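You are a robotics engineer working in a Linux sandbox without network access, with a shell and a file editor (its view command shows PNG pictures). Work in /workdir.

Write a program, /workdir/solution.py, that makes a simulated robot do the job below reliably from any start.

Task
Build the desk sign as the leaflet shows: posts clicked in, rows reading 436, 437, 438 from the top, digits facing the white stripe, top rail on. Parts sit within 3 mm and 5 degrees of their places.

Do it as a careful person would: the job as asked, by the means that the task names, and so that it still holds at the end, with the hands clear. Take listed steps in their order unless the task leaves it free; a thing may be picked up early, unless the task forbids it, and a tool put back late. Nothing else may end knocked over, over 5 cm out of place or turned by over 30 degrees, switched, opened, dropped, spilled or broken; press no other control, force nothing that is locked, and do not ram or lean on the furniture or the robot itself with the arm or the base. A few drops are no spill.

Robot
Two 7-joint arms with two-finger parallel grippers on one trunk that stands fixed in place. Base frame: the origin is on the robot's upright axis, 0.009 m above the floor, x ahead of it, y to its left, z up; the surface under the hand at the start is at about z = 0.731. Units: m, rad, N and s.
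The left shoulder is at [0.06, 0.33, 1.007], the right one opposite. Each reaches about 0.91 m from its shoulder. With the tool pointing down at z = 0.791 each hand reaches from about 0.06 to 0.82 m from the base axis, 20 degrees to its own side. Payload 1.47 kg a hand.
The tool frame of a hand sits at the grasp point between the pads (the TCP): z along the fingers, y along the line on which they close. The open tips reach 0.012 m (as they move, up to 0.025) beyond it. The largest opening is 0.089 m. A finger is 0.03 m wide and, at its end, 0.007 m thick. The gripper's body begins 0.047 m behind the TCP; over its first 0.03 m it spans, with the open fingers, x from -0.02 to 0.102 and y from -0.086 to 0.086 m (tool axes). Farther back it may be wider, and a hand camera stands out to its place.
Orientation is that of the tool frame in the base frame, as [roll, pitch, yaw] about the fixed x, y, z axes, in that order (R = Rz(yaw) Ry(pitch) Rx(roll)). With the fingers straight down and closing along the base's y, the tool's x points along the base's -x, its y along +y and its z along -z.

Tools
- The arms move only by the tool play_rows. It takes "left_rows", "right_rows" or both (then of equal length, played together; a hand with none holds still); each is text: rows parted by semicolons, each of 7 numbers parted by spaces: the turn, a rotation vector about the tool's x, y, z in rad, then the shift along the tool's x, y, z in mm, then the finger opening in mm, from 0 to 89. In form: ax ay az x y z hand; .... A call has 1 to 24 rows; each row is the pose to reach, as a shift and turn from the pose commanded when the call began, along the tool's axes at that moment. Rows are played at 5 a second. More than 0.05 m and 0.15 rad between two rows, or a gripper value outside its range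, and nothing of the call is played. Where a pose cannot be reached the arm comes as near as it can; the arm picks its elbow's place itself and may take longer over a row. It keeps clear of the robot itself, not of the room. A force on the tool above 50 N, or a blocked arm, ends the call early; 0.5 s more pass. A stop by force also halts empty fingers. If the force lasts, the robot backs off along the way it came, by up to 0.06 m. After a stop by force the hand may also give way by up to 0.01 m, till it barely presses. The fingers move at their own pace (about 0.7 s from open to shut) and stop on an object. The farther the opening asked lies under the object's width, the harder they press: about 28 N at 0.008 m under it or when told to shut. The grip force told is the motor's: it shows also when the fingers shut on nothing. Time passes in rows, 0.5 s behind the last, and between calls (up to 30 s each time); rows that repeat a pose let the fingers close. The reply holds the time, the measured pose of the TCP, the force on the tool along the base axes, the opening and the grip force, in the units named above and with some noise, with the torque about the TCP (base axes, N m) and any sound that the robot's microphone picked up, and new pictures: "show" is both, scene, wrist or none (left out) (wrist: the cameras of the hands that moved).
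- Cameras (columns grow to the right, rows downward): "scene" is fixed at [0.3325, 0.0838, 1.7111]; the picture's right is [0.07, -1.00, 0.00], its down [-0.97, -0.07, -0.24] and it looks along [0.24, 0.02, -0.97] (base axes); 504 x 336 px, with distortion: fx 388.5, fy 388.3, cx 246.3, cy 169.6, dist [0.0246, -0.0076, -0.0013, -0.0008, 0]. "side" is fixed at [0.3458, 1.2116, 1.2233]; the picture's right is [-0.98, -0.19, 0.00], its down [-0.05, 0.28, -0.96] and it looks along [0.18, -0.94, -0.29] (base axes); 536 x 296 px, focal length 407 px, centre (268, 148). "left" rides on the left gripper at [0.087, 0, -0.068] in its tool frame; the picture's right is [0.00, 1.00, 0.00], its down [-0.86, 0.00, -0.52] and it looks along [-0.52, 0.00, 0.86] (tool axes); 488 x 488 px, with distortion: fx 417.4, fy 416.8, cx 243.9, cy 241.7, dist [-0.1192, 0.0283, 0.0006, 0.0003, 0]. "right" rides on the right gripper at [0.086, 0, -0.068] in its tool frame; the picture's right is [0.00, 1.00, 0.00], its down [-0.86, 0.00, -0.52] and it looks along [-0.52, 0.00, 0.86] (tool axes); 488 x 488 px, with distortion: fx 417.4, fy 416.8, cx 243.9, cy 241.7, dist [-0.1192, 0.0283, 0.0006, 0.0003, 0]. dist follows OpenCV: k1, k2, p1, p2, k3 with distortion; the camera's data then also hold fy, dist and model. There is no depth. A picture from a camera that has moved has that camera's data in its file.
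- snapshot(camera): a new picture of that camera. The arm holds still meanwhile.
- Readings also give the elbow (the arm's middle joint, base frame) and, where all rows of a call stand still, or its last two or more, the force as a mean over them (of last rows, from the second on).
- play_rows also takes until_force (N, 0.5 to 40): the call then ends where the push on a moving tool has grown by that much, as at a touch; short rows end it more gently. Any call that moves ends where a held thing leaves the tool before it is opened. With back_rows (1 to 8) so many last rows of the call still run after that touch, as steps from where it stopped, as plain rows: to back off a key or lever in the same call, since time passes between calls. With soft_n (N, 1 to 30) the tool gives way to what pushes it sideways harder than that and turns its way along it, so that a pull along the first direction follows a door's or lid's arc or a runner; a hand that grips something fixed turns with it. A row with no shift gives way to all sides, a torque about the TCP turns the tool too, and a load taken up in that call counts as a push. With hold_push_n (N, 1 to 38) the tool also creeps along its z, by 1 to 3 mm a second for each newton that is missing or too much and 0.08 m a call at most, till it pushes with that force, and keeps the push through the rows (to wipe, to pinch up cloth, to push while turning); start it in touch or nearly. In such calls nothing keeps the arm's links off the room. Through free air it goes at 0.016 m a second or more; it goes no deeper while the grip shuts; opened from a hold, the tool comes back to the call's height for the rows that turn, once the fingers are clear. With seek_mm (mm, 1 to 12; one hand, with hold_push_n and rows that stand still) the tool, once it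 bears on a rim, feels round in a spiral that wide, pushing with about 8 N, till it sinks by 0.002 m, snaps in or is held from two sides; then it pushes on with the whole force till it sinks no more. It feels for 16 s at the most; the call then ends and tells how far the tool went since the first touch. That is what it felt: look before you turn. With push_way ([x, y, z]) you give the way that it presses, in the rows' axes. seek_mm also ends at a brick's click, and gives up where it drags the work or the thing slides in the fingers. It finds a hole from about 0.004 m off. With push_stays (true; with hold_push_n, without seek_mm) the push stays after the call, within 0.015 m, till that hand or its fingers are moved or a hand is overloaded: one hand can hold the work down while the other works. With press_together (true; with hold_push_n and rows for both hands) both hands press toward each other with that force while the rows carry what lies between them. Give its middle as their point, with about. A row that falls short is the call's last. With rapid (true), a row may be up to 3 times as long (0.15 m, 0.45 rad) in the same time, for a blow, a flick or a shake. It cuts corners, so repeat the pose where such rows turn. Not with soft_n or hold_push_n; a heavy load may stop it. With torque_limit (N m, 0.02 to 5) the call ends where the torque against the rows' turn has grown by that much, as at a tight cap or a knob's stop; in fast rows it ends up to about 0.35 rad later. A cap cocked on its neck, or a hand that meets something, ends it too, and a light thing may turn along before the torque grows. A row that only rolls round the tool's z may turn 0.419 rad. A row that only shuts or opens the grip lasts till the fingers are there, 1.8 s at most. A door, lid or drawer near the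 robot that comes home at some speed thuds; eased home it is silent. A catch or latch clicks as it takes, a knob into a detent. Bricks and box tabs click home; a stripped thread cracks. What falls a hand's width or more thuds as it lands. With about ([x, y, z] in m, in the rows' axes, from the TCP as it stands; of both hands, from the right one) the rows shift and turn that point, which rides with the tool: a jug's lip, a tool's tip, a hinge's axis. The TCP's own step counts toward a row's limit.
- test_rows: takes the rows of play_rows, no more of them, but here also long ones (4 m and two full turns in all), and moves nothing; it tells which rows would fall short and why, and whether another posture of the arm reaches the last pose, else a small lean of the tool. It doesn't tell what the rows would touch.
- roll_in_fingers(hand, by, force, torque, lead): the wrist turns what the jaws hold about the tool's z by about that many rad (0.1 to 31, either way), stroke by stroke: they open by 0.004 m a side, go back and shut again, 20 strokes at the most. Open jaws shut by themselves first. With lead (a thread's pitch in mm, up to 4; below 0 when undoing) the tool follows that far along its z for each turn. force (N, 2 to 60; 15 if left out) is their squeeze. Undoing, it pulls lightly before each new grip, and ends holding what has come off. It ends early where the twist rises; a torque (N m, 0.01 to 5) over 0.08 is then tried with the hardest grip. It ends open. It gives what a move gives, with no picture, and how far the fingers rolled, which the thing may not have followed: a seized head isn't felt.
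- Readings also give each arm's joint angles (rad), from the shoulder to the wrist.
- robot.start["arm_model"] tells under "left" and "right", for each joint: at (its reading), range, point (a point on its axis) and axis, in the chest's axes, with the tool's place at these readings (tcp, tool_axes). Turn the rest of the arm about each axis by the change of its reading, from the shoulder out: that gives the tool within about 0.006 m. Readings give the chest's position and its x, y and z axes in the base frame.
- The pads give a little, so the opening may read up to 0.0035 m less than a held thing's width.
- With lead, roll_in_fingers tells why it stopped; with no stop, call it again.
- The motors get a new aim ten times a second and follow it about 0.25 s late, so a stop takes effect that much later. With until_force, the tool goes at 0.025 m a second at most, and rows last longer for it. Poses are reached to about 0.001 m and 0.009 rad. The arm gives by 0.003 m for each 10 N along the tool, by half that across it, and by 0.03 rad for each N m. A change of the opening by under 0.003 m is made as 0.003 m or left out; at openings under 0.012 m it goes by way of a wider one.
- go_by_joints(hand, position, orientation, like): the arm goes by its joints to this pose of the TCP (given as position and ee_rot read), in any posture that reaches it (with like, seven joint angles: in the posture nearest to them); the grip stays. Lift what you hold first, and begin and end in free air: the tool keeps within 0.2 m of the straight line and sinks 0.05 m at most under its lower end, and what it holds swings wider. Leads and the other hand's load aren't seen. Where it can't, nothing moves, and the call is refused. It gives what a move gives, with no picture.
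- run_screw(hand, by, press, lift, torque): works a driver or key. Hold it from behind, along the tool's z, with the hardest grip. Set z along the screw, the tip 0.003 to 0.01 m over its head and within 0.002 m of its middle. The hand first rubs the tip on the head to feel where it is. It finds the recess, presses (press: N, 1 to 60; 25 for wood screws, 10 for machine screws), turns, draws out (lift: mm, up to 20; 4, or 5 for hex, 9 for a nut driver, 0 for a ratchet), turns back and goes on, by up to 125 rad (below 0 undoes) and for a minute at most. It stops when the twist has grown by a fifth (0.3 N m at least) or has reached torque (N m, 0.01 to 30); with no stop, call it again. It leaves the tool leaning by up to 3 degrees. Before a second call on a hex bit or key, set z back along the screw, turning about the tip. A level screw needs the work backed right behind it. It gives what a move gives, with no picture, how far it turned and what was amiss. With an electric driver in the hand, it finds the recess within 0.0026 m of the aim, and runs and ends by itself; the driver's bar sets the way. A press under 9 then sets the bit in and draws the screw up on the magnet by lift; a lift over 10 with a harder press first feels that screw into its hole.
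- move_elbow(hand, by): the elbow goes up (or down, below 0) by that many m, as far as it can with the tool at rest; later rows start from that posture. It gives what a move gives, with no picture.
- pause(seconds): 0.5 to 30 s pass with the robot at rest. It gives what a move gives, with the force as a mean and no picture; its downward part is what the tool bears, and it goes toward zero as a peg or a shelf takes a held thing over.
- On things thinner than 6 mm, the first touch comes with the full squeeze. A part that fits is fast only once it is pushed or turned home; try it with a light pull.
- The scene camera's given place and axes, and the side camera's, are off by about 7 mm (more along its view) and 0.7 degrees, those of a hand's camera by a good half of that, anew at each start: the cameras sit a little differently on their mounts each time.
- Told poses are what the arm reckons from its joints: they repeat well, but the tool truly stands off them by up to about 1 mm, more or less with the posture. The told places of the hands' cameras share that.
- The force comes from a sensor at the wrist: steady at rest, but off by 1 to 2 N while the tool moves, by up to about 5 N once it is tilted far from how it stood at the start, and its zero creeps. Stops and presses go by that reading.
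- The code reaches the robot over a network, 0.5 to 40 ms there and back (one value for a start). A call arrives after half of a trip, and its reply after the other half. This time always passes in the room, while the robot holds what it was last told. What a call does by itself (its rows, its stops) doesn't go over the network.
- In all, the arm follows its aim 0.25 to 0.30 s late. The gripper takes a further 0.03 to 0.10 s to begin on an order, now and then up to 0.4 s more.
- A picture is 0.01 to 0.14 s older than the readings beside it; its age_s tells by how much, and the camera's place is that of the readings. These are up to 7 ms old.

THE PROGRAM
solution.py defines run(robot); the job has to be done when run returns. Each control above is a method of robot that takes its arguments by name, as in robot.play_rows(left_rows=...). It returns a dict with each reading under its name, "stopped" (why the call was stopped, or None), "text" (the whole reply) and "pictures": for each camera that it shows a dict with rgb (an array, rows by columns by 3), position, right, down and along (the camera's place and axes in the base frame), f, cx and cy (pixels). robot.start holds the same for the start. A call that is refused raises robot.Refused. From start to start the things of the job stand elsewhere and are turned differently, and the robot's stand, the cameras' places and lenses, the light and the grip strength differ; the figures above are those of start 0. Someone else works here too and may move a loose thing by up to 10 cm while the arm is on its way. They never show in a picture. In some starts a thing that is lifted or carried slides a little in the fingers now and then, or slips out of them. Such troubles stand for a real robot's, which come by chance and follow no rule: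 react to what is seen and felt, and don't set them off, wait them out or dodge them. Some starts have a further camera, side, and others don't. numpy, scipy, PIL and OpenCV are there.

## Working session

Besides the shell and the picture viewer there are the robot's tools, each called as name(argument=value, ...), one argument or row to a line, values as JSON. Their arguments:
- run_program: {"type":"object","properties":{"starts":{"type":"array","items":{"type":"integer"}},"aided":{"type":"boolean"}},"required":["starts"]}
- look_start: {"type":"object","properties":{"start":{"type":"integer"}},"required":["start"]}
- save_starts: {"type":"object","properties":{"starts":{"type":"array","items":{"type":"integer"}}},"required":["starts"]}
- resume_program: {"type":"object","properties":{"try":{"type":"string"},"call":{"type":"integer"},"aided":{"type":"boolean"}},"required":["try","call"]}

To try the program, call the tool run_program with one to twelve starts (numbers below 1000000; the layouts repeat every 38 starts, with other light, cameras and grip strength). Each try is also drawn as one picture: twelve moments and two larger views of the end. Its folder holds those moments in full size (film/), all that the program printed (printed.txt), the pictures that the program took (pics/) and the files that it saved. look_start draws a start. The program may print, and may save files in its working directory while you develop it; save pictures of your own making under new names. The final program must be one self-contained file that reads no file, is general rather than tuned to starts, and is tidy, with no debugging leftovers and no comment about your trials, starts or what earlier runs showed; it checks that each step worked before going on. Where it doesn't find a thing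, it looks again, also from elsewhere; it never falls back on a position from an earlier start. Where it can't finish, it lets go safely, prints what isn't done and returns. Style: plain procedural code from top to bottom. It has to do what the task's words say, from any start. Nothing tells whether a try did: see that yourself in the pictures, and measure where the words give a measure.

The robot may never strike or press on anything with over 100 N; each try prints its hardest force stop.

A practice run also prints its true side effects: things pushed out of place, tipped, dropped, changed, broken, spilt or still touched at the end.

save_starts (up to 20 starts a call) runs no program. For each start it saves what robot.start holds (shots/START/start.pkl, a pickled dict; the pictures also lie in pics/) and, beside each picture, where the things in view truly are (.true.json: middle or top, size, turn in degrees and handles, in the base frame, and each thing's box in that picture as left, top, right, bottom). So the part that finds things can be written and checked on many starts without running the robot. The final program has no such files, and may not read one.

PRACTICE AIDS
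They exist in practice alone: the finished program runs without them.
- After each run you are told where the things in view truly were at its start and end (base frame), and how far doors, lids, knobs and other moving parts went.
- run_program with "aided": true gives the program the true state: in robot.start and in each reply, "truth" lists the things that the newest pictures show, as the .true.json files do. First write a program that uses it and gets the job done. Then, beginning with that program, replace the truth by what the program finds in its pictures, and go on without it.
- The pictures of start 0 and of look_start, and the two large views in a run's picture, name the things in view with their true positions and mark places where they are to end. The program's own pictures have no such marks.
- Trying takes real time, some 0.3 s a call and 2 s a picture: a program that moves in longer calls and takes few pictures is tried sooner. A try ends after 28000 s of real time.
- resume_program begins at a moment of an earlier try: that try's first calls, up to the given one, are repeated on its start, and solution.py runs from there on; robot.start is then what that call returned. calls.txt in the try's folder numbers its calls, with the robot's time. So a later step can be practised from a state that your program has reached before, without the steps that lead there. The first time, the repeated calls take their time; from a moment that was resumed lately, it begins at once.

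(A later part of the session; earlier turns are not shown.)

```bash
cd /workdir && cat src/c_kit.py src/d_cam.py src/e_fit.py
```

```text
# ---------------------------------------------------------------- the kit
# Proportions in mm; now.scale, which is measured, gives the real sizes. The board's frame has its
# origin on top of the foot, x away from the white stripe, y along the row of sockets and z up.

MAT, TABLE = -22, -32
SOCKETS = (75, 25, -25, -75)
HOLDERS = [(18, y) for y in (225, 165, -165, -225)]
SLOTS = [(x, y) for x in (-128, -55) for y in (258, 200, 142, -142, -200, -258)]
POST_LOW, POST_SHOULDER, POST_TOP = -14, 121, 129       # heights on a seated post
HOLDER_TOP = -7.5
TILE = (6, 44, 40)
RAIL = (22, 172, 16)
ROWS = ("438", "437", "436")                            # from the bottom up

# Colour steps that are expected from outside to inside of an outline.
ANY, BRIGHT, DARK = (0, 0, 0), (1, 1, 1), (-1, -1, -1)
WOOD, NAVY = (1, 0, -1), (-0.5, -0.5, 1)


def edge(start, end, faces, outward, tint, pitch):
    """Sample rows along an edge: point, direction, the two faces that meet there, outward direction, tint."""
    start, end = np.array(start, float), np.array(end, float)
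    count = max(3, int(length(end - start) / pitch))
    points = start + np.outer((np.arange(count) + 0.8) / (count + 0.6), end - start)
    return np.array([[point, unit(end - start), *faces, unit(outward), tint] for point in points])


def box_edges(span, tint=ANY, corner=0, pitch=4, top_only=False):
    """The edges of a box; its upright corners may be rounded."""
    span, rows = np.reshape(span, (3, 2)).astype(float), []
    for along, (a, b) in enumerate(((1, 2), (0, 2), (0, 1))):
        for i, j in itertools.product((0, 1), (0, 1)):
            if (top_only and (along == 2 or j == 0)) or (corner and along == 2):
                continue
            ends = np.zeros((2, 3))
            ends[:, along], ends[:, a], ends[:, b] = span[along] + [corner, -corner], span[a, i], span[b, j]
            faces = np.eye(3)[a] * (2 * i - 1), np.eye(3)[b] * (2 * j - 1)
            rows.append(edge(*ends, faces, faces[0] + faces[1], tint, pitch))
    return np.concatenate(rows)


def mark_edges(x0, x1, y0, y1, z, tint, face=Z, pitch=4):
    """The outline of a stripe or a hole on a level face."""
    sides = (((x0, y0), (x0, y1), -X), ((x1, y0), (x1, y1), X), ((x0, y0), (x1, y0), -Y), ((x0, y1), (x1, y1), Y))
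    return np.concatenate([edge((*a, z), (*b, z), (face, face), outward, tint, pitch) for a, b, outward in sides])


def centred(size):
    return [side * extent / 2 for extent in size for side in (-1, 1)]


def make_shape(spans, edges, hull=None, same=(), alike=(), wobble=(3, 3), colour_weight=0.4):
    """Boxes, edge samples, outer edges and inner points of a thing, and the turns that leave it the same or alike."""
    edges, hull, boxes = np.concatenate(edges), np.concatenate(hull or edges[:1]), blocks(spans, now.scale)
    edges[:, 0] *= MM * now.scale
    hull[:, 0] *= MM * now.scale
    random, volumes = np.random.default_rng(0), boxes[1].prod(1)
    chosen = random.choice(len(volumes), 50, p=volumes / volumes.sum())
    core = boxes[0][chosen, :3, 3] + boxes[1][chosen] * random.uniform(-0.85, 0.85, (50, 3))
    middle = (edges[:, 0].min(0) + edges[:, 0].max(0)) / 2
    same, alike = (frame(middle) @ np.array([np.eye(4), *turns]) @ frame(-middle) for turns in (same, alike))
    return SimpleNamespace(boxes=boxes, edges=edges, hull=hull, core=core, middle=middle, same=same, alike=alike,
                           wobble=wobble, colour_weights=np.full(50, colour_weight))


def build_shapes():
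    foot, stripe = (-29, 29, -95, 95, MAT, 0), (-25.5, -19.1, -88, 88, 0, 0.05)
    plates = [(-165, 45, -300, 300, TABLE, MAT - 0.6), (-162.5, 42.5, -297.5, 297.5, MAT - 1, MAT)]
    racks = [(x - 11, x + 11, y - 86, y + 86, MAT, -14.3) for x in (-128, -55) for y in (200, -200)]
    holders = [(2, 34, y - 50, y + 50, MAT, HOLDER_TOP) for y in (195, -195)]
    edges = [mark_edges(*stripe[:5], BRIGHT, pitch=3), box_edges(foot, DARK, 7, 6, True)]
    edges += [mark_edges(-6.25, 6.25, y - 5.25, y + 5.25, 0, DARK, pitch=2) for y in SOCKETS]
    edges += [box_edges(span, WOOD, 3, 6, True) for span in racks + holders]
    walls = [(x, x + 7, *rest) for x0, x1, *rest in racks for x in (x0, x1 - 7)]
    board = make_shape([foot, stripe] + plates + walls + holders, edges)

    flanges = [(x - 2.2, x + 2.2, -7, 7, 0, POST_SHOULDER) for x in (5.8, -5.8)]
    peg, tenon = (-3.2, 3.2, -2.5, 2.5, POST_SHOULDER, POST_TOP), (-5.75, 5.75, -4.75, 4.75, POST_LOW, 0)
    sharp = np.concatenate([box_edges(span) for span in flanges])
    sharp = sharp[(np.abs(sharp[:, 0, 0]) > 5.5) | (sharp[:, 0, 2] < POST_SHOULDER - 5)]       # the grooves flare at the top
    ends = [box_edges(np.add(span, (0, 0, 0, 0, 0.6, -0.6)), pitch=2) for span in (peg, tenon)]
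    post = make_shape(flanges + [(-4, 4, -2.5, 2.5, 0, POST_SHOULDER), peg, tenon],
                      [sharp, ends[0][ends[0][:, 0, 2] > POST_SHOULDER + 1], ends[1][ends[1][:, 0, 2] < -1]],
                      [box_edges(span) for span in ((-8, 8, -7, 7, 0, POST_SHOULDER), peg, tenon)], [turn(Z, 180)],
                      [turn(Z, 90), turn(X, 180), turn(X, 180) @ turn(Z, 90)], ((2.5, 2.5, 7), (2.5, 2.5, 15)))

    half_turns = turn(np.eye(3), 180)
    tile = make_shape([centred(TILE)], [box_edges(centred(TILE), NAVY, pitch=3)], None, half_turns, [turn(X, 90)], (3, 8), 0.6)

    holes = [mark_edges(-3.7, 3.7, y - 3, y + 3, side * RAIL[2] / 2, DARK, side * Z) for y in SOCKETS for side in (1, -1)]
    rail = make_shape([centred(RAIL)], [box_edges(centred(RAIL), ANY, 2)] + holes, None, half_turns, [turn(Y, 90)], ((2.5, 7, 2.5), (2, 15, 2)))

    leaflet = make_shape([(0, 4, -215, 215, 0, 300)], [edge((0, -180, 0), (0, 180, 0), (-X, X), -Z, ANY, 4)], colour_weight=0.6)
    across = np.random.default_rng(0).permutation(np.linspace(-190, 190, 50))
    on_card = np.arange(50) % 2 == 0                    # the others lie on the table in front of it
    leaflet.core = (np.outer(across, Y) + np.where(on_card[:, None], 7 * Z, (-7, 0, -4))) * MM
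    leaflet.colour_weights *= np.where(on_card, 1, -1)
    now.shapes = {"board": board, "post": post, "tile": tile, "rail": rail, "leaflet": leaflet}


def on_board(x, y, z):
    """The pose of a point of the board, given in the kit's proportions."""
    return now.board @ frame(np.array([x, y, z]) * MM * now.scale)


def surroundings():
    """The room beside the work, where things may stand that the program has not looked at."""
    if now.board is None:
        return blocks((150, 1500, -1500, 1500, -200, 0))
    return placed(now.board, blocks([(-300, 400, y, 2 * y, TABLE, 130) for y in (430, -430)]))


def scene_boxes(skip=None, table=True):
    """All that stands in the way, save one part."""
    groups = [placed(frame([0, 0, now.table]), blocks((150, 1500, -1500, 1500, -200, 0)))] if table else []
    if now.board is not None:
        groups.append(placed(now.board, now.shapes["board"].boxes))
    groups += [placed(part.pose, part.shape.boxes) for part in now.parts if part is not skip and part.pose is not None]
    return joined(groups)


# ---------------------------------------------------------------- cameras

def camera_pose(picture):
    axes = np.transpose([picture["right"], picture["down"], picture["along"]])
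    return frame(picture["position"], Rotation.from_matrix(axes).as_matrix())


def photo(name):
    """A new picture with its camera's data and the arms as they stood."""
    picture = now.robot.snapshot(camera=name)["pictures"][name]
    image = cv2.GaussianBlur(picture["rgb"].astype(np.float32), (0, 0), 0.6)
    return SimpleNamespace(name=name, image=image, told=camera_pose(picture),
                           pose=camera_pose(picture) @ now.mount.get(name, np.eye(4)),
                           focal=np.array([picture["f"], picture.get("fy", picture["f"])]),
                           centre=np.array([picture["cx"], picture["cy"]]), lens=picture.get("dist", np.zeros(5)),
                           arms=joined([arm_boxes(hand) for hand in HANDS]))


def project(view, points):
    """Pixels of base-frame points; what lies far outside the view lands outside the picture."""
    local = (points - view.pose[:3, 3]) @ view.pose[:3, :3]
    x, y = np.moveaxis((local[..., :2] / np.maximum(local[..., 2:], 1e-3)).clip(-1.1, 1.1), -1, 0)
    k1, k2, p1, p2, k3 = view.lens
    r2 = x * x + y * y
    gain = 1 + r2 * (k1 + r2 * (k2 + r2 * k3))
    bent = np.stack([x * gain + 2 * p1 * x * y + p2 * (r2 + 2 * x * x), y * gain + p1 * (r2 + 2 * y * y) + 2 * p2 * x * y], -1)
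    return bent * view.focal + view.centre


def inside(view, pixels, border=3):
    return ((pixels > border) & (pixels < np.array(view.image.shape[1::-1]) - 1 - border)).all(-1)


def sample(image, pixels):
    """Image values at a two-dimensional array of pixels."""
    return cv2.remap(image, pixels.astype(np.float32), None, cv2.INTER_LINEAR, borderMode=cv2.BORDER_REPLICATE)


def vantage(hand, target, bearing, slope, distance, must_see=None, dip=0.0):
    """Takes a hand's camera as near as may be to a view of the target and returns the picture.

    The bearing is that of the camera from the target (0: on the robot's side, 90: left of it),
    the slope is its angle from straight above. Room is left for the other arm to go down by dip.
    """
    options = np.array(list(itertools.product((0, -15, 15, -30, 30, -50, 50), (0, -10, 10, -20), (1, 1.25, 1.6), range(-180, 180, 20))))
    axes = turn(Z, -bearing - options[:, 0]) @ turn(Y, 180 - slope - options[:, 1]) @ turn(Z, 90 + options[:, 3])
    cameras = frame(target) @ axes @ frame(np.outer(-distance * options[:, 2], Z))
    poses = cameras @ np.linalg.inv(now.camera[hand])
    tilt = np.degrees(np.arccos(-poses[:, 2, 2]))
    keep = tilt < 58
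    poses, cameras, options, tilt = poses[keep], cameras[keep], options[keep], tilt[keep]
    angles, room = postures(hand, poses)
    cost = (np.abs(options[:, 0]) / 20 + np.abs(options[:, 1]) / 10 + 4 * (options[:, 2] - 1) + tilt / 60
            + 0.25 * np.abs(angles - joints(hand)).max(1) + 2 * np.maximum(0, 0.6 - room) + np.maximum(0, 0.4 - angles[:, 5]))
    scene, other = scene_boxes(), arm_boxes(OTHER[hand])
    taken = joined([scene, other, placed(frame(-dip * Z), other)])
    free = (clearance(placed(poses, hand_boxes(OPEN)), joined([taken, surroundings()])) > 0.03) & (room > 0.3)
    free &= clearance(link_boxes(hand, angles), taken) > 0.025
    ranked = np.nonzero(free)[0][np.argsort(cost[free])][:150]
    if must_see is not None:
        blocked = [hidden(cameras[k, :3, 3], must_see, joined([scene, other]), -0.002).mean() for k in ranked]
        ranked = ranked[np.argsort(cost[ranked] + 6 * np.array(blocked))]
    now.gap[hand] = OPEN
    for k in ranked[:6]:
        if route(hand, poses[k], angles[k]) is not None:
            travel(hand, poses[k], angles[k])
            return photo(hand)
    raise Trouble("no place for the %s camera" % hand)


# ---------------------------------------------------------------- fitting outlines to pictures

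def outline(view, edges, pose):
    """Base-frame points, pixels, outward picture normals and tints of a shape's edge samples."""
    points, vectors = apply(pose, edges[:, 0]), edges[:, 1:5] @ pose[:3, :3].T
    pixels = project(view, points)
    tangent = project(view, points + MM * vectors[:, 0]) - pixels
    normals = unit(tangent)[:, ::-1] * [1, -1]
    normals *= np.where(((project(view, points + MM * vectors[:, 3]) - pixels) * normals).sum(1) < 0, -1, 1)[:, None]
    facing = np.einsum("nkj,nj->nk", vectors[:, 1:3], unit(view.pose[:3, 3] - points))
    crease = (facing.min(1) > 0) & (length(vectors[:, 1] - vectors[:, 2]) > 0.1)
    usable = (facing.max(1) > 0.1) & inside(view, pixels) & (length(tangent) > 0.2)
    return points, pixels, normals, edges[:, 5] * ~crease[:, None], usable


def find_edges(view, pixels, normals, tints, sigma):
    """Offset along each normal of the likeliest picture edge, and how strong that edge is (0 to 1)."""
    reach = int(2.5 * np.max(sigma)) + 3
    steps = np.arange(-reach, reach + 1)
    across = pixels[:, None] + steps[:, None] * normals[:, None]
    profile = np.mean([sample(view.image, across + k * normals[:, None, ::-1] * [1, -1]) for k in (-1.5, 0, 1.5)], 0)
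    inner, outer = profile[:, :-2], profile[:, 2:]
    slope = length(inner - outer)
    before, peak, after = slope[:, :-2], slope[:, 1:-1], slope[:, 2:]
    offsets = steps[2:-2] + (0.5 * (before - after) / np.minimum(before - 2 * peak + after, -1e-6)).clip(-0.5, 0.5)
    contrast = peak / (length(inner + outer)[:, 1:-1] / 2 + 30)
    step = np.log((profile[:, :-4] + 10) / (profile[:, 4:] + 10))
    right_way = (step * tints[:, None]).sum(-1) > -0.01
    strength = contrast ** 2 / (contrast ** 2 + 0.04 ** 2) * (peak >= before) * (peak > after) * right_way
    index = np.arange(len(pixels)), (strength * np.exp(-0.5 * (offsets / np.reshape(sigma, (-1, 1))) ** 2)).argmax(1)
    return offsets[index], strength[index]


def spread(shift, angle):
    """Information matrix of a twist that is known to within these mm and degrees."""
    return np.diag(np.r_[np.broadcast_to(shift, 3) * MM, np.radians(np.broadcast_to(angle, 3))] ** -2.0)


def fit(views, loose=(), start=4.0, calibrate=False):
    """Moves the board, the loose parts and the cameras till the outlines lie on the pictures' edges.

    loose holds (part, expected pose, information) triples. With calibrate, the board's height, the kit's
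    scale and the cameras' mounts are found too. Nothing is stored: the result tells the poses and, for the
    board and each loose part, the share of its outline that was found.
    """
    moving = [part for part, _, _ in loose]
    anchors = [part for part in now.parts if part.seated and part not in moving]
    bodies = [(now.shapes["board"], now.board, 0)] + [(part.shape, part.pose, 0) for part in anchors]
    bodies += [(part.shape, part.pose, 4 + k) for k, part in enumerate(moving)]
    first_view = 4 + len(loose)
    board = spread(20, (0.05, 0.05, 5)) if calibrate else spread((1.5, 1.5, 0.05), (0.02, 0.02, 0.4))
    mount = spread(3.5, 0.4) if calibrate else spread(0.01, 0.001)
    priors = [board, np.eye(6) / (0.05 if calibrate else 1e-5) ** 2, mount, mount] + [info for _, _, info in loose]
    priors += [spread(0.5, 0.1) if view.name in HANDS else spread(8, 0.8) for view in views]
    mean = np.zeros((len(priors), 6))
    mean[2:4] = [-difference(now.mount[hand], np.eye(4)) * calibrate for hand in HANDS]
    for k, (part, expected, _) in enumerate(loose):
        mean[4 + k] = difference(expected, part.pose)
    state, origin = np.zeros_like(mean), now.board[:3, 3]
    state[first_view:] = [difference(view.pose, view.told @ now.mount.get(view.name, np.eye(4))) for view in views]
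    others = [placed(part.pose, part.shape.boxes) for part in now.parts if part.pose is not None and part not in moving]
    others.append(placed(now.board, now.shapes["board"].boxes))
    visible = {}
    schedule = [*np.geomspace(start, 0.8, 3 + int(3 * np.log(start / 0.8))), 0.8, 0.8]
    for round_, blur in enumerate(schedule):
        mounts = {hand: nudged(now.mount[hand], state[2 + k]) for k, hand in enumerate(HANDS)}
        shift = nudged(now.board, state[0]) @ np.linalg.inv(now.board)
        poses = [shift @ pose if block == 0 else nudged(pose, state[block]) for _, pose, block in bodies]
        solids = joined(others + [placed(pose, part.shape.boxes) for part, pose in zip(moving, poses[1 + len(anchors):])])
        normal = np.zeros((state.size, state.size))
        for k, info in enumerate(priors):
            normal[6 * k:6 * k + 6, 6 * k:6 * k + 6] = info
        right = normal @ (mean - state).ravel()
        found, seen = np.zeros((2, len(views), first_view))
        for v, view in enumerate(views):
            view.pose = nudged(view.told @ mounts.get(view.name, np.eye(4)), state[first_view + v])
            eye, axes = view.pose[:3, 3], view.pose[:3, :3]
            for b, ((shape, _, block), pose) in enumerate(zip(bodies, poses)):
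                grown = pose @ np.diag([*np.full(3, 1 + state[1, 0] * (b == 0)), 1])
                points, pixels, normals, tints, usable = outline(view, shape.edges, grown)
                if round_ in (0, len(schedule) - 3):
                    rest = apply(pose if block else bodies[b][1], shape.edges[:, 0])
                    visible[v, b] = ~(hidden(eye, rest, solids, -0.0003) | hidden(eye, rest, view.arms, 0.001))
                keep = usable & visible[v, b]
                if not keep.any():
                    continue
                points, pixels, normals = points[keep], pixels[keep], normals[keep]
                nearness = np.maximum(1, 0.2 / length(points - eye))
                sigma = blur * nearness
                offsets, strength = find_edges(view, pixels, normals, tints[keep], sigma)
                gradient = np.stack([((project(view, points + 1e-4 * axis) - pixels) * normals).sum(1) / 1e-4 for axis in np.eye(3)], 1)
                rows = np.zeros((len(points), *state.shape))
                rows[:, block] = np.c_[gradient, np.cross(points - (pose[:3, 3] if block else origin), gradient)]
                rows[:, first_view + v] = -np.c_[gradient, np.cross(points - eye, gradient)]
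                rows[:, 1, 0] = (gradient * (points - origin)).sum(1) * (b == 0)
                if view.name in HANDS:
                    rows[:, 2 + HANDS.index(view.name)] = (rows[:, first_view + v].reshape(-1, 2, 3) @ axes).reshape(-1, 6)
                rows = rows.reshape(len(points), -1)
                weights = strength / (1 + (offsets / sigma) ** 2) ** 2 / sigma ** 2
                normal += rows.T @ (rows * weights[:, None])
                right += rows.T @ (weights * offsets)
                found[v, block] += (strength * (np.abs(offsets) < 1.3 * nearness)).sum()
                seen[v, block] += len(points)
        state += np.linalg.solve(normal, right).reshape(state.shape)
    share = found.sum(0) / np.maximum(seen.sum(0), 20)
    return SimpleNamespace(board=nudged(now.board, state[0]), scale=now.scale * (1 + state[1, 0]), mounts=mounts,
                           poses=[nudged(part.pose, state[4 + k]) for k, part in enumerate(moving)],
                           board_share=share[0], shares=share[4:], gains=(found - 0.35 * seen).sum(0)[4:], found=found, seen=seen)
```

```bash
cd /workdir && cat src/f_search.py src/g_find.py src/h_read.py src/i_plan.py
```

```text
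# ---------------------------------------------------------------- searching pictures for a shape

def sight_lines(view):
    """Base-frame directions of every second pixel."""
    height, width = view.image.shape[:2]
    pixels = np.mgrid[:height:2, :width:2][::-1].transpose(1, 2, 0).astype(float)
    matrix = np.array([[view.focal[0], 0, view.centre[0]], [0, view.focal[1], view.centre[1]], [0, 0, 1]])
    flat = cv2.undistortPoints(pixels.reshape(-1, 1, 2), matrix, np.array(view.lens, float))[:, 0]
    return (unit(np.c_[flat, np.ones(len(flat))]) @ view.pose[:3, :3].T).reshape(*pixels.shape[:2], 3)


def render(view, boxes):
    """For every pixel, the distance to the nearest of the boxes and the number of the face that is met."""
    rays, eye = sight_lines(view), view.pose[:3, 3]
    depth, face = np.full(rays.shape[:2], 9.0), np.zeros(rays.shape[:2])
    for k, (pose, half) in enumerate(zip(*boxes)):
        towards = pose[:3, 3] - eye
        cone = np.sqrt(max(0, 1 - (length(half) / length(towards)) ** 2)) or -1
        near = np.nonzero(rays @ unit(towards) > cone)
        local, origin = rays[near] @ pose[:3, :3] + 1e-12, -towards @ pose[:3, :3]
        low, high = (-half - origin) / local, (half - origin) / local
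        entries = np.minimum(low, high)
        enter = entries.max(1)
        hit = (enter > 0) & (enter < np.maximum(low, high).min(1)) & (enter < depth[near])
        near = near[0][hit], near[1][hit]
        depth[near], face[near] = enter[hit], 3 * k + 1 + entries.argmax(1)[hit]
    return [cv2.resize(a, view.image.shape[1::-1], interpolation=cv2.INTER_NEAREST).astype(np.float32) for a in (depth, face)]


def edge_field(view):
    """Thin picture edges as vectors: the length is the strength, the angle twice that of the normal."""
    smooth = cv2.GaussianBlur(view.image, (0, 0), 0.7)
    dx, dy = (cv2.Sobel(smooth, cv2.CV_32F, *order) / 4 for order in ((1, 0), (0, 1)))
    field = np.dstack([(dx * dx - dy * dy).sum(2), 2 * (dx * dy).sum(2)])
    slope, angle = np.sqrt(length(field)), np.arctan2(field[..., 1], field[..., 0]) / 2
    pixels = np.mgrid[:slope.shape[0], :slope.shape[1]][::-1].transpose(1, 2, 0)
    step = np.dstack([np.cos(angle), np.sin(angle)])
    ridge = (slope >= sample(slope, pixels + step)) & (slope > sample(slope, pixels - step))
    contrast = slope / (length(smooth) + 30)
    return (unit(field) * (ridge * contrast ** 2 / (contrast ** 2 + 0.04 ** 2))[..., None]).astype(np.float32)


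def likeness(view, kind):
    """From -1 to 1, how well each pixel's colour suits a tile (navy) or the rest (neutral and lighter than the mat)."""
    tone = np.log(cv2.GaussianBlur(view.image, (0, 0), 1.0) + 10)
    light = tone.mean(2) - now.mat_light[view.name]
    tone -= now.white[view.name]
    tone -= tone.mean(2, keepdims=True)
    if kind == "tile":
        navy = ((tone @ NAVY - 0.22) / 0.08).clip(-1, 1).astype(np.float32)
        return np.maximum(navy, cv2.morphologyEx(navy, cv2.MORPH_CLOSE, np.ones((9, 9))) / 2)
    lighter = np.maximum((light - 0.06) / 0.1, np.minimum(-0.3, (light + 0.3) / 0.3))
    return np.minimum((0.13 - length(tone)) / 0.06, lighter).clip(-1, 1)


def clues(view, part, anywhere=False):
    """What a search for a part goes by: edges at three blurs, colour, and the depth of known things.

    For a part that may lie anywhere, the edges of known things and the print on the leaflet are toned down.
    The colour of a grey part counts only then, as its upright sides are in the shade.
    """
    depth, face = render(view, joined([scene_boxes(part, table=False), view.arms]))
    field, colour = edge_field(view), likeness(view, part.kind) * (anywhere or part.kind in ("tile", "leaflet"))
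    if anywhere:
        square = np.ones((7, 7))
        field[cv2.dilate(face, square) != cv2.erode(face, square)] *= 0.25
        for other in now.parts:
            if other.kind == "leaflet" and other.pose is not None:
                field[cv2.dilate(render(view, placed(other.pose, other.shape.boxes))[1], square) > 0] *= 0.3
    layers = [np.dstack([cv2.GaussianBlur(field, (0, 0), blur) * 2.5 * blur, cv2.GaussianBlur(colour, (0, 0), blur / 2), depth])
              .astype(np.float32) for blur in (5, 2.5, 1.2)]
    return SimpleNamespace(view=view, layers=layers)


def score(shape, poses, evidence, level, count=60):
    """How well a shape at each of the poses suits the pictures; about 1 at best."""
    if len(poses) > 4000:
        return np.concatenate([score(shape, chunk, evidence, level, count) for chunk in np.array_split(poses, len(poses) // 2000)])
    edges = shape.hull[np.linspace(0, len(shape.hull) - 1, min(count, len(shape.hull))).astype(int)].astype(np.float32)
    poses, (total, looks) = poses.astype(np.float32), np.zeros((2, len(poses)))
    points, ahead = apply(poses, edges[:, 0]), apply(poses, edges[:, 0] + np.float32(MM) * edges[:, 1])
    core = apply(poses, shape.core[:count // 4].astype(np.float32))
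    for clue in evidence:
        view, eye = clue.view, clue.view.pose[:3, 3]
        local_eye = ((eye - poses[:, :3, 3])[:, None] @ poses[:, :3, :3])[:, 0]
        rim = np.multiply(*(local_eye @ edges[:, k].T - (edges[:, k] * edges[:, 0]).sum(1) for k in (2, 3))) < 0
        pixels, distance = project(view, points), length(points - eye)
        dx, dy = np.moveaxis(project(view, ahead) - pixels, -1, 0)
        values, size = sample(clue.layers[level], pixels), dx * dx + dy * dy + 1e-9
        agree = ((values[..., 0] * (dy * dy - dx * dx) - 2 * values[..., 1] * dx * dy) / size).clip(-0.2, 0.9)
        weight = rim * np.sqrt(size) * distance
        shown = inside(view, pixels) & (distance < values[..., 3] + 0.004)
        weight *= shown / (weight.sum(1, keepdims=True) + 1e-9)
        total += (weight * (agree - 0.2)).sum(1)
        pixels = project(view, core)
        values = sample(clue.layers[level], pixels)
        shown = inside(view, pixels) & (length(core - eye) < values[..., 3] + 0.006)
        total += (shape.colour_weights[:count // 4] * values[..., 2] * shown).mean(1)
        looks += np.maximum(shown.mean(1), weight.sum(1))
    return total / (looks + 1)


def climb(shape, seeds, evidence, wobble, keep=150, first=0):
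    """Improves the best seeds by ever smaller random changes; wobble turns six normal numbers into a twist."""
    random = np.random.default_rng(0)
    poses = seeds[np.argsort(-score(shape, seeds, evidence, first, 56))[:keep]]
    for level, size, count in ((0, 1.0, 90), (1, 0.5, 140), (2, 0.25, 200))[first:]:
        values = score(shape, poses, evidence, level, count)
        for _ in range(8):
            twists = size * random.normal(size=(8, len(poses), 6)) * (random.random((8, len(poses), 6)) < 0.5)
            children = wobble(poses, twists)
            gains = score(shape, children.reshape(-1, 4, 4), evidence, level, count).reshape(8, -1)
            better = gains.max(0) > values
            poses[better], values[better] = children[gains.argmax(0), np.arange(len(poses))][better], gains.max(0)[better]
        order = np.argsort(-values)[:max(6, len(poses) // 3)]
        poses, values = poses[order], values[order]
    return poses, values


def about_own_axes(shift, angle, centre=(0, 0, 0)):
    """A wobble for climb, of these mm and degrees along and about the shape's own axes."""
    sizes = np.r_[np.broadcast_to(shift, 3) * MM, np.radians(np.broadcast_to(angle, 3))]
    return lambda poses, twists: poses @ nudged(frame(centre), twists * sizes) @ frame(np.negative(centre))


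def edge_seeds(shape, evidence, count):
    """Poses of a part that put one of its long edges on an unexplained picture edge and its lowest point on the work."""
    random, seeds = np.random.default_rng(1), []
    for clue in evidence:
        view, layer = clue.view, clue.layers[1][::2, ::2]
        rays, eye = sight_lines(view), view.pose[:3, 3]
        ground = apply(np.linalg.inv(now.board), eye + rays * ((now.board[2, 3] - eye[2]) / np.minimum(rays[..., 2:], -0.1))) / MM
        on_work = (np.abs(ground[..., 0] + 60) < 260) & (np.abs(ground[..., 1]) < 460)
        known = layer[..., 3] * -rays[..., 2] < eye[2] - now.board[2, 3] - 0.004
        colour = cv2.dilate(np.ascontiguousarray(layer[..., 2]), np.ones((5, 5))).clip(0.1, 1)
        interest = (length(layer[..., :2]).clip(0, 0.8) ** 4 * colour ** 2 * on_work * np.where(known, 0.05, 1)).ravel().astype(float) + 1e-12
        index = random.choice(interest.size, count // len(evidence), p=interest / interest.sum())
        ray, field, n = rays.reshape(-1, 3)[index], layer.reshape(-1, 4)[index], len(index)
        angle = np.arctan2(field[:, 1], field[:, 0]) / 2
        plane = unit(np.cross(ray, np.c_[-np.sin(angle), np.cos(angle), np.zeros(n)] @ view.pose[:3, :3].T))
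        level = unit(np.cross(plane, Z))
        pitch = random.normal(size=(n, 1)) * random.choice([0.02, 0.2, 0.8], (n, 1))
        along = (level * np.cos(pitch) + np.cross(plane, level) * np.sin(pitch)) * random.choice([-1, 1], (n, 1))
        flat = unit(np.cross(along, Z))
        roll = random.integers(4, size=(n, 1)) * np.pi / 2 + random.normal(size=(n, 1)) * random.choice([0.02, 0.5], (n, 1))
        normal = flat * np.cos(roll) + np.cross(along, flat) * np.sin(roll)
        edge_ = shape.hull[random.integers(len(shape.hull), size=n)]
        rotation = np.stack([along, normal, np.cross(along, normal)], -1) @ np.stack([edge_[:, 1], edge_[:, 2], np.cross(edge_[:, 1], edge_[:, 2])], 1)
        above = ((edge_[:, 0] * rotation[:, 2]).sum(1) - (rotation[:, 2] @ shape.hull[::3, 0].T).min(1))
        support = now.board[2, 3] + now.scale * MM * random.choice([TABLE, MAT, MAT, -12, 0], n)
        point = eye + ray * ((support + above - eye[2]) / np.minimum(ray[:, 2], -0.1))[:, None]
        seeds.append(frame(point - (rotation @ edge_[:, 0, :, None])[..., 0], rotation))
    return np.concatenate(seeds)


def distinct(shape, poses, count):
    """The first poses that differ from one another by more than the shape's own symmetry."""
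    kept = []
    for pose in poses:
        twists = difference(pose @ shape.same, np.array(kept)[:, None]) if kept else np.ones((1, 6))
        if (length(twists * [1, 1, 1, 0.03, 0.03, 0.03]) > 0.004).all():
            kept.append(pose)
    return np.array(kept[:count])


def levelled(shape, pose):
    """The pose turned about the shape's middle till its most nearly upright axis is upright."""
    axis = pose[:3, np.abs(pose[2, :3]).argmax()]
    middle = pose @ frame(shape.middle)
    return nudged(middle, np.r_[0, 0, 0, np.cross(axis * np.sign(axis[2]), Z)]) @ frame(-shape.middle)


def best_fit(part, candidates, views):
    """Fits the part from each candidate pose: (merit, share of its outline that was found, pose), the best first."""
    results, before = [], part.pose
    body = [boxes[:3] for boxes in part.shape.boxes]            # a post without its peg and tenon
    for candidate in candidates:
        part.pose = candidate
        result = fit(views, [(part, candidate, spread(5, 8))], 2.5)
        sunk = -clearance(placed(result.poses[0], body), scene_boxes(part))[0]
        results.append((result.gains[0] / len(views) - 5000 * max(0, sunk - 0.002), result.shares[0], result.poses[0]))
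    part.pose = before
    return sorted(results, key=lambda result: -result[0])


def search(part, views, seeds=None):
    """Likely poses of a part that may lie anywhere on the work or near the seeds, as best_fit gives them."""
    evidence, shape = [clues(view, part, True) for view in views], part.shape
    wobble = about_own_axes(*shape.wobble, shape.middle)
    seeds = edge_seeds(shape, evidence, 60000) if seeds is None else seeds
    candidates = []
    for pose in distinct(shape, climb(shape, seeds, evidence, wobble, 240)[0], 2):
        for variant in pose @ shape.alike:
            candidates += [climb(shape, np.array([variant] * 6), evidence, wobble, first=1)[0][0]]
    candidates = list(distinct(shape, candidates, 8))
    return best_fit(part, candidates + [levelled(shape, pose) for pose in candidates], views)


# ---------------------------------------------------------------- finding the work

def foot_picture(pitch, scale):
    """The brightness pattern of the foot's top: dark, with the white stripe and the four sockets."""
    x, y = np.mgrid[36:-36:-pitch / 4, 108:-108:-pitch / 4] / scale - pitch / 8
    picture = np.where((np.abs(x) < 29) & (np.abs(y) < 95), 0, 0.15)
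    picture[(np.abs(x + 22.3) < 3.2) & (np.abs(y) < 88)] = 1
    picture[(np.abs(x) < 6) & (np.abs(np.abs(np.abs(y) - 50) - 25) < 5)] = -0.6
    return cv2.resize(picture.astype(np.float32), None, fx=0.25, fy=0.25, interpolation=cv2.INTER_AREA)


def spot_foot(view):
    """The best match of the foot in one picture: how good it is (up to 1), its pose and its scale, at a guessed height."""
    pitch, best = 2.0, (-1, None, None)
    grid = np.mgrid[330:-330:-pitch, 450:-450:-pitch].transpose(1, 2, 0) * MM
    tone = np.log(view.image.mean(2) + 25)
    detail = lambda image: cv2.GaussianBlur(image, (0, 0), 0.8) - cv2.GaussianBlur(image, (0, 0), 5)
    templates = {scale: detail(foot_picture(pitch, scale)) for scale in np.arange(0.86, 1.17, 0.04)}
    for yaw in np.arange(-36, 37, 1.5):
        plane = frame([0.62, 0.05, now.table + 0.03]) @ turn(Z, yaw)
        pixels = project(view, apply(plane, np.dstack([grid, 0 * grid[..., 0]])))
        from_above = (detail(sample(tone, pixels)) * inside(view, pixels)).astype(np.float32)
        energy = cv2.boxFilter(from_above ** 2, -1, templates[0.86].shape[::-1], anchor=(0, 0), normalize=False)
        for scale, template in templates.items():
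            match = cv2.matchTemplate(from_above, template, cv2.TM_CCORR)
            match /= np.sqrt((template ** 2).sum() * (energy[:match.shape[0], :match.shape[1]] + 3))
            _, value, _, (column, row) = cv2.minMaxLoc(match)
            if value > best[0]:
                best = value, plane @ frame([*(grid[row, column] + (pitch / 2 - np.array([36, 108])) * MM), 0]), scale
    return best


def guess_board(views):
    """The board's pose and scale from where the sight lines to the foot meet; each view's camera is shifted to agree."""
    eyes = np.array([view.pose[:3, 3] for view in views])
    spots = np.array([view.spot[1] for view in views])
    rays = unit(spots[:, :3, 3] - eyes)
    across = np.eye(3) - rays[:, :, None] * rays[:, None]
    weights = length(spots[:, :3, 3] - eyes)[:, None, None] ** -2
    level = 0.3 * np.outer(Z, Z)
    centre = np.linalg.solve((weights * across).sum(0) + level, (weights * across @ eyes[..., None]).sum(0)[:, 0] + level @ spots[0, :3, 3])
    for view, shift in zip(views, (across @ (centre - eyes)[..., None])[..., 0]):
        view.pose = frame(shift) @ view.pose
    scales = [view.spot[2] for view in views] * (eyes[:, 2] - centre[2]) / (eyes[:, 2] - spots[:, 2, 3])
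    return frame(centre, Rotation.from_matrix(spots[:, :3, :3]).mean().as_matrix()), np.median(scales)


def note_colours(name, views):
    """The stripe gives a camera's white, the mat its measure of brightness."""
    stripe = [(-22.3, y, 0) for y in range(-80, 81, 4)]
    mat = list(itertools.product(range(-150, -40, 10), range(-100, 101, 10), [MAT]))
    tones = [[], []]
    for view in views:
        for found, points in zip(tones, (stripe, mat)):
            pixels = project(view, apply(now.board, np.array(points) * MM * now.scale))
            found.extend(np.log(sample(view.image, pixels[None])[0] + 10)[inside(view, pixels) & (view.name == name)])
    now.white[name], now.mat_light[name] = np.percentile(tones[0], 70, axis=0), np.median(np.mean(tones[1], 1))


def find_leaflet(leaflet, views):
    """The leaflet leans back behind the board; its lower edge on the table gives its place."""
    leaflet.pose = None
    grid = np.array(list(itertools.product(range(50, 260, 4), range(-160, 161, 40), range(-30, 31, 2))))
    seeds = on_board(0, 0, TABLE + 1) @ frame(np.c_[grid[:, :2] * MM, np.zeros(len(grid))]) @ turn(Z, grid[:, 2]) @ turn(Y, 30)
    wobble = lambda poses, twists: nudged(poses, twists * [0.003, 0.02, 0, 0, 0, 0.015])
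    poses, values = climb(leaflet.shape, seeds, [clues(view, leaflet) for view in views], wobble, 40)
    if values[0] > 0.1:
        leaflet.pose = poses[0]


# ---------------------------------------------------------------- reading the tiles

GLYPHS = {                                              # 20 rows of 16 dots, 1.5 mm apart
    "2": "000007e01ff01ff83e7c3c3c003c0038007800f001f007c00f801f001e003ff83ffc3ffc3ff80000",
    "3": "000007e00ff81ff83e7c3c3c003c007803f803f003f8007c003c383c3c3c3e7c1ff80ff000800000",
    "4": "000000f801f801f803f803f807780f780e781c783c7838787ffe7ffe7ffe00780078007800300000",
    "5": "00001ff81ff83ff83c003c003c003ff03ff83ffc3c3c003c003c003c3c3c3ffc1ff80ff001c00000",
    "6": "000007e00ff01ff81e781c303c003de03ff03ff83e7c3c3c3c3c3c3c1c3c1f7c0ff80ff001c00000",
    "7": "00003ffc3ffc3ffc003c0078007800f000e001e003c003c003800780078007800700070006000000",
    "8": "000007e01ff81ff83c3c3c3c3c3c1c781ff80ff01ff83c3c3c3c3c3c3c3c3c3c1ff80ff003c00000",
}


def tile_face(digit):
    """The print on a tile: the digit and the line under it."""
    face = np.zeros((24, 24), np.float32)
    face[:20, 4:20] = np.unpackbits(np.frombuffer(bytes.fromhex(GLYPHS[digit]), np.uint8)).reshape(20, 16)
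    face[21:23, 3:21] = 0.7
    return cv2.GaussianBlur(face, (0, 0), 0.6).ravel()


def read_face(tile, pose, view):
    """The digit that the front of a tile at this pose shows best, how well (up to 1), and how much of it is in view."""
    z, y = np.mgrid[17.25:-18:-1.5, 17.25:-18:-1.5].reshape(2, -1)
    points = apply(pose, np.c_[np.full(len(z), -TILE[0] / 2), y, z] * MM * now.scale)
    eye = view.pose[:3, 3]
    shown = inside(view, project(view, points)) & ~hidden(eye, points, joined([scene_boxes(tile), view.arms]))
    if shown.mean() < 0.3 or unit(pose[:3, 3] - eye) @ pose[:3, 0] < 0.25:
        return None, 0.0, 0.0
    shifts = np.array(list(itertools.product([0], (-1, 0, 1), (-1, 0, 1)))) * 0.8 * MM @ pose[:3, :3].T
    tones = sample(view.image, project(view, points[shown] + shifts[:, None]))[..., :2].mean(2)
    faces = np.array([tile_face(digit)[shown] for digit in GLYPHS])
    grain = 0.15 * tones.mean() + 3
    tones, faces = tones - tones.mean(1, keepdims=True), faces - faces.mean(1, keepdims=True)
    match = (unit(faces) @ tones.T / np.sqrt((tones ** 2 + grain ** 2).sum(1))).max(1)
    return list(GLYPHS)[match.argmax()], match.max(), shown.mean()


def orient(tile, views):
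    """Turns a tile's frame so that its digit is upright on the front, or else so that a blank side is the back."""
    turns = np.concatenate([tile.shape.same, turn(X, 90) @ tile.shape.same])
    readings = [(*read_face(tile, tile.pose @ turned, view), turned) for turned in turns for view in views]
    digit, match, _, turned = max(readings, key=lambda reading: reading[1])
    if match > 0.7:
        tile.pose, tile.known = tile.pose @ turned, True
        return digit
    _, _, shown, turned = max(readings[:4 * len(views)], key=lambda reading: reading[2])
    if shown > 0.5:
        tile.pose = tile.pose @ turned @ turn(Z, 180)
    return None


# ---------------------------------------------------------------- choosing grasps

PLAY = 0.009            # how much wider than a part the fingers open
STANDOFF = 0.06         # how far a hand comes in and draws back along its fingers
HAND_OVER = 9.0         # the cost of passing a part to the other hand


def finger_room(width):
    """The space that a hand takes at a part: shut on it, open, and drawn back."""
    wide = hand_boxes(width + PLAY)
    return joined([hand_boxes(width), wide] + [placed(frame(-back * Z), wide) for back in (STANDOFF / 2, STANDOFF)])


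def make_grips(span, families):
    """Tool poses in a part's frame, their widths and their costs; span is the box that the pads bear on.

    A family gives the closing axis, points of the part, how far the tips go past them, and a cost for each point.
    """
    span, poses, widths, costs = np.reshape(span, (3, 2)) * MM * now.scale, [], [], []
    for axis, points, depths, extras in families:
        width, closing = span[axis, 1] - span[axis, 0], np.eye(3)[axis]
        facing = frame(rotation=np.transpose([np.roll(closing, -1), closing, np.roll(closing, 1)]))
        pad = np.array(list(itertools.product(range(-11, 12, 2), [0], np.arange(-29.5, 0)))) * MM + tip_depth(width) * Z
        palm = hand_boxes(width + PLAY)
        for (point, extra), depth, flip in itertools.product(zip(points, extras), depths, (0, 180)):
            ring = frame(np.array(point) * MM * now.scale) @ facing @ turn(Y, np.arange(0, 360, 15)) @ turn(Z, flip)
            ring = ring @ frame((depth * MM - tip_depth(width)) * Z)
            touching = apply(ring, pad)
            area = 2.0 * ((touching > span[:, 0]) & (touching < span[:, 1])).all(-1).sum(1)
            keep = (area > 45) & (clearance(placed(ring, palm), blocks(span / MM)) > 0.002)
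            poses, widths, costs = poses + list(ring[keep]), widths + [width] * keep.sum(), costs + list(extra + 200 / area[keep])
    return SimpleNamespace(poses=np.array(poses), widths=np.array(widths), costs=np.array(costs))


def build_grips():
    along_post, along_rail = [(0, 0, z) for z in (110, 90, 65, 40, 12)], [(0, y, 0) for y in range(-75, 76, 25)]
    post = [(axis, along_post, (4, 10), np.arange(5) * 0.2 + 0.3 * axis) for axis in (0, 1)]
    tile = [(0, [(0, 0, 10), (0, 0, -10), (0, 12, 0), (0, -12, 0)], [7], [0] * 4),
            (1, [(0, 0, 13), (0, 0, 0), (0, 0, -13)], (0.7, 2), [1] * 3), (2, [(0, 0, 0)], (0.7, 2), [2])]
    rail = [(axis, along_rail, (-3, 2, 6), np.abs(along_rail)[:, 1] / 30) for axis in (0, 2)]
    now.grips = {"post": make_grips((-8, 8, -7, 7, 0, POST_SHOULDER), post), "tile": make_grips(centred(TILE), tile),
                 "rail": make_grips(centred(RAIL), rail)}


def finger_gaps(poses, widths, obstacles):
    """The least gap between the obstacles and a hand that takes or leaves a part at each pose."""
    gaps = np.zeros(len(poses))
    for width in np.unique(widths):
        gaps[widths == width] = clearance(placed(poses[widths == width], finger_room(width)), obstacles, 0.012)
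    return gaps


def rate(poses, widths, obstacles):
    """For each hand, the cost of taking or leaving a part with the tool at each pose; infinite where it can't."""
    widths, tilt = np.broadcast_to(widths, len(poses)), np.degrees(np.arccos((-poses[:, 2, 2]).clip(-1, 1)))
    gaps, costs = np.zeros(len(poses)), {hand: np.full(len(poses), np.inf) for hand in HANDS}
    gaps[tilt < 100] = finger_gaps(poses[tilt < 100], widths[tilt < 100], obstacles)
    free = np.nonzero(gaps > 0.0004)[0]
    if len(free):
        poses = poses[free]
        crowded = clearance(placed(poses @ frame(-STANDOFF * Z), hand_boxes(0.03)), surroundings()) < 0
        common = (tilt[free] / 45) ** 2 + 0.003 / (gaps[free] + 0.001) + 3 * crowded
        for hand in HANDS:
            angles, room = postures(hand, poses)
            for away in (poses @ frame(-STANDOFF * Z), raised(poses, 0.06)):
                room = np.minimum(room, postures(hand, away, angles)[1])
            possible = (room > 0.15) & (clearance(link_boxes(hand, angles), obstacles) > 0.01)
            costs[hand][free] = np.where(possible, common + 8 * np.maximum(0, 0.55 - room), np.inf)
    return costs


def place(part):
    return on_board(*part.place)


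def entry(part):
    """How far over its place a part is when it first meets what takes it."""
    heights = {"post": -POST_LOW, "tile": POST_TOP + TILE[2] / 2 - part.place[2], "rail": POST_TOP - POST_SHOULDER}
    return heights[part.kind] * MM * now.scale


def releases(part):
    """The poses in which the part may be let go, and their costs. A tile slides the rest of the way in its grooves."""
    if part.kind == "tile":
        heights = np.maximum(entry(part) - np.array([62, 36, 30, 25, 20]) * MM * now.scale, 0.002)
        return raised(place(part), heights), np.array([0, 1, 1.3, 2, 4])
    return place(part) @ part.shape.same, np.zeros(len(part.shape.same))


def placing_costs(part, grasps, widths):
    """For each hand, the costs of putting the part in its place: a row for each release, a column for each grasp."""
    poses, extras = releases(part)
    costs = rate((poses[:, None] @ grasps).reshape(-1, 4, 4), np.tile(widths, len(poses)), scene_boxes(part))
    return {hand: costs[hand].reshape(len(poses), -1) + extras[:, None] for hand in HANDS}


def rank_grasps(part, taking):
    """(cost, hand, grasp, width), the best first, from each hand's costs of taking the part by each of its grips.

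    A grasp in which the part can't be placed counts with the cost of passing it on to the other hand.
    """
    grips, options = now.grips[part.kind], []
    placing = {hand: costs.min(0) for hand, costs in placing_costs(part, grips.poses, grips.widths).items()}
    taking = {hand: costs + grips.costs + min(part.troubles, 2) * now.random.random(len(costs)) for hand, costs in taking.items()}
    for hand, costs in taking.items():
        options += [(total, hand, k) for k, total in enumerate(costs + placing[hand]) if total < np.inf]
    if not options or min(options)[0] > HAND_OVER:
        for hand, costs in taking.items():
            onward = np.minimum(placing[OTHER[hand]] + grips.costs, 20)
            useful = np.argsort(onward)[:60]
            for k in [k for k in np.argsort(costs)[:40] if costs[k] < np.inf]:
                fits = finger_gaps(grips.poses[useful], grips.widths[useful], placed(grips.poses[k], finger_room(grips.widths[k]))) > 0.003
                options.append((costs[k] + HAND_OVER + onward[useful][fits].min(initial=21), hand, k))
    return [(total, hand, grips.poses[k], grips.widths[k]) for total, hand, k in sorted(options)]


def picking_costs(part):
    grips = now.grips[part.kind]
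    return rate(part.pose @ grips.poses, grips.widths, scene_boxes(part))


def in_the_air(part):
    """Poses of all sorts for a held part in the free air over the mat, and what they cost the hand that holds it."""
    points = apply(now.board, np.array([(-110, y, 170) for y in (-130, -50, 30)] * 1000) * MM)
    poses = frame(points, Rotation.random(len(points), 0).as_matrix()) @ frame(-part.shape.middle)
    costs = air_costs(part, part.hand, poses @ np.linalg.inv(part.in_hand), part.width)
    return poses[costs < np.inf], costs[costs < np.inf]


def air_costs(part, hand, poses, width):
    """As rate, for a hand that is to come from its own side."""
    return rate(poses, width, scene_boxes(part))[hand] + 6 * np.maximum(0, SIDE[hand] * poses[:, 1, 2] + 0.3)
```

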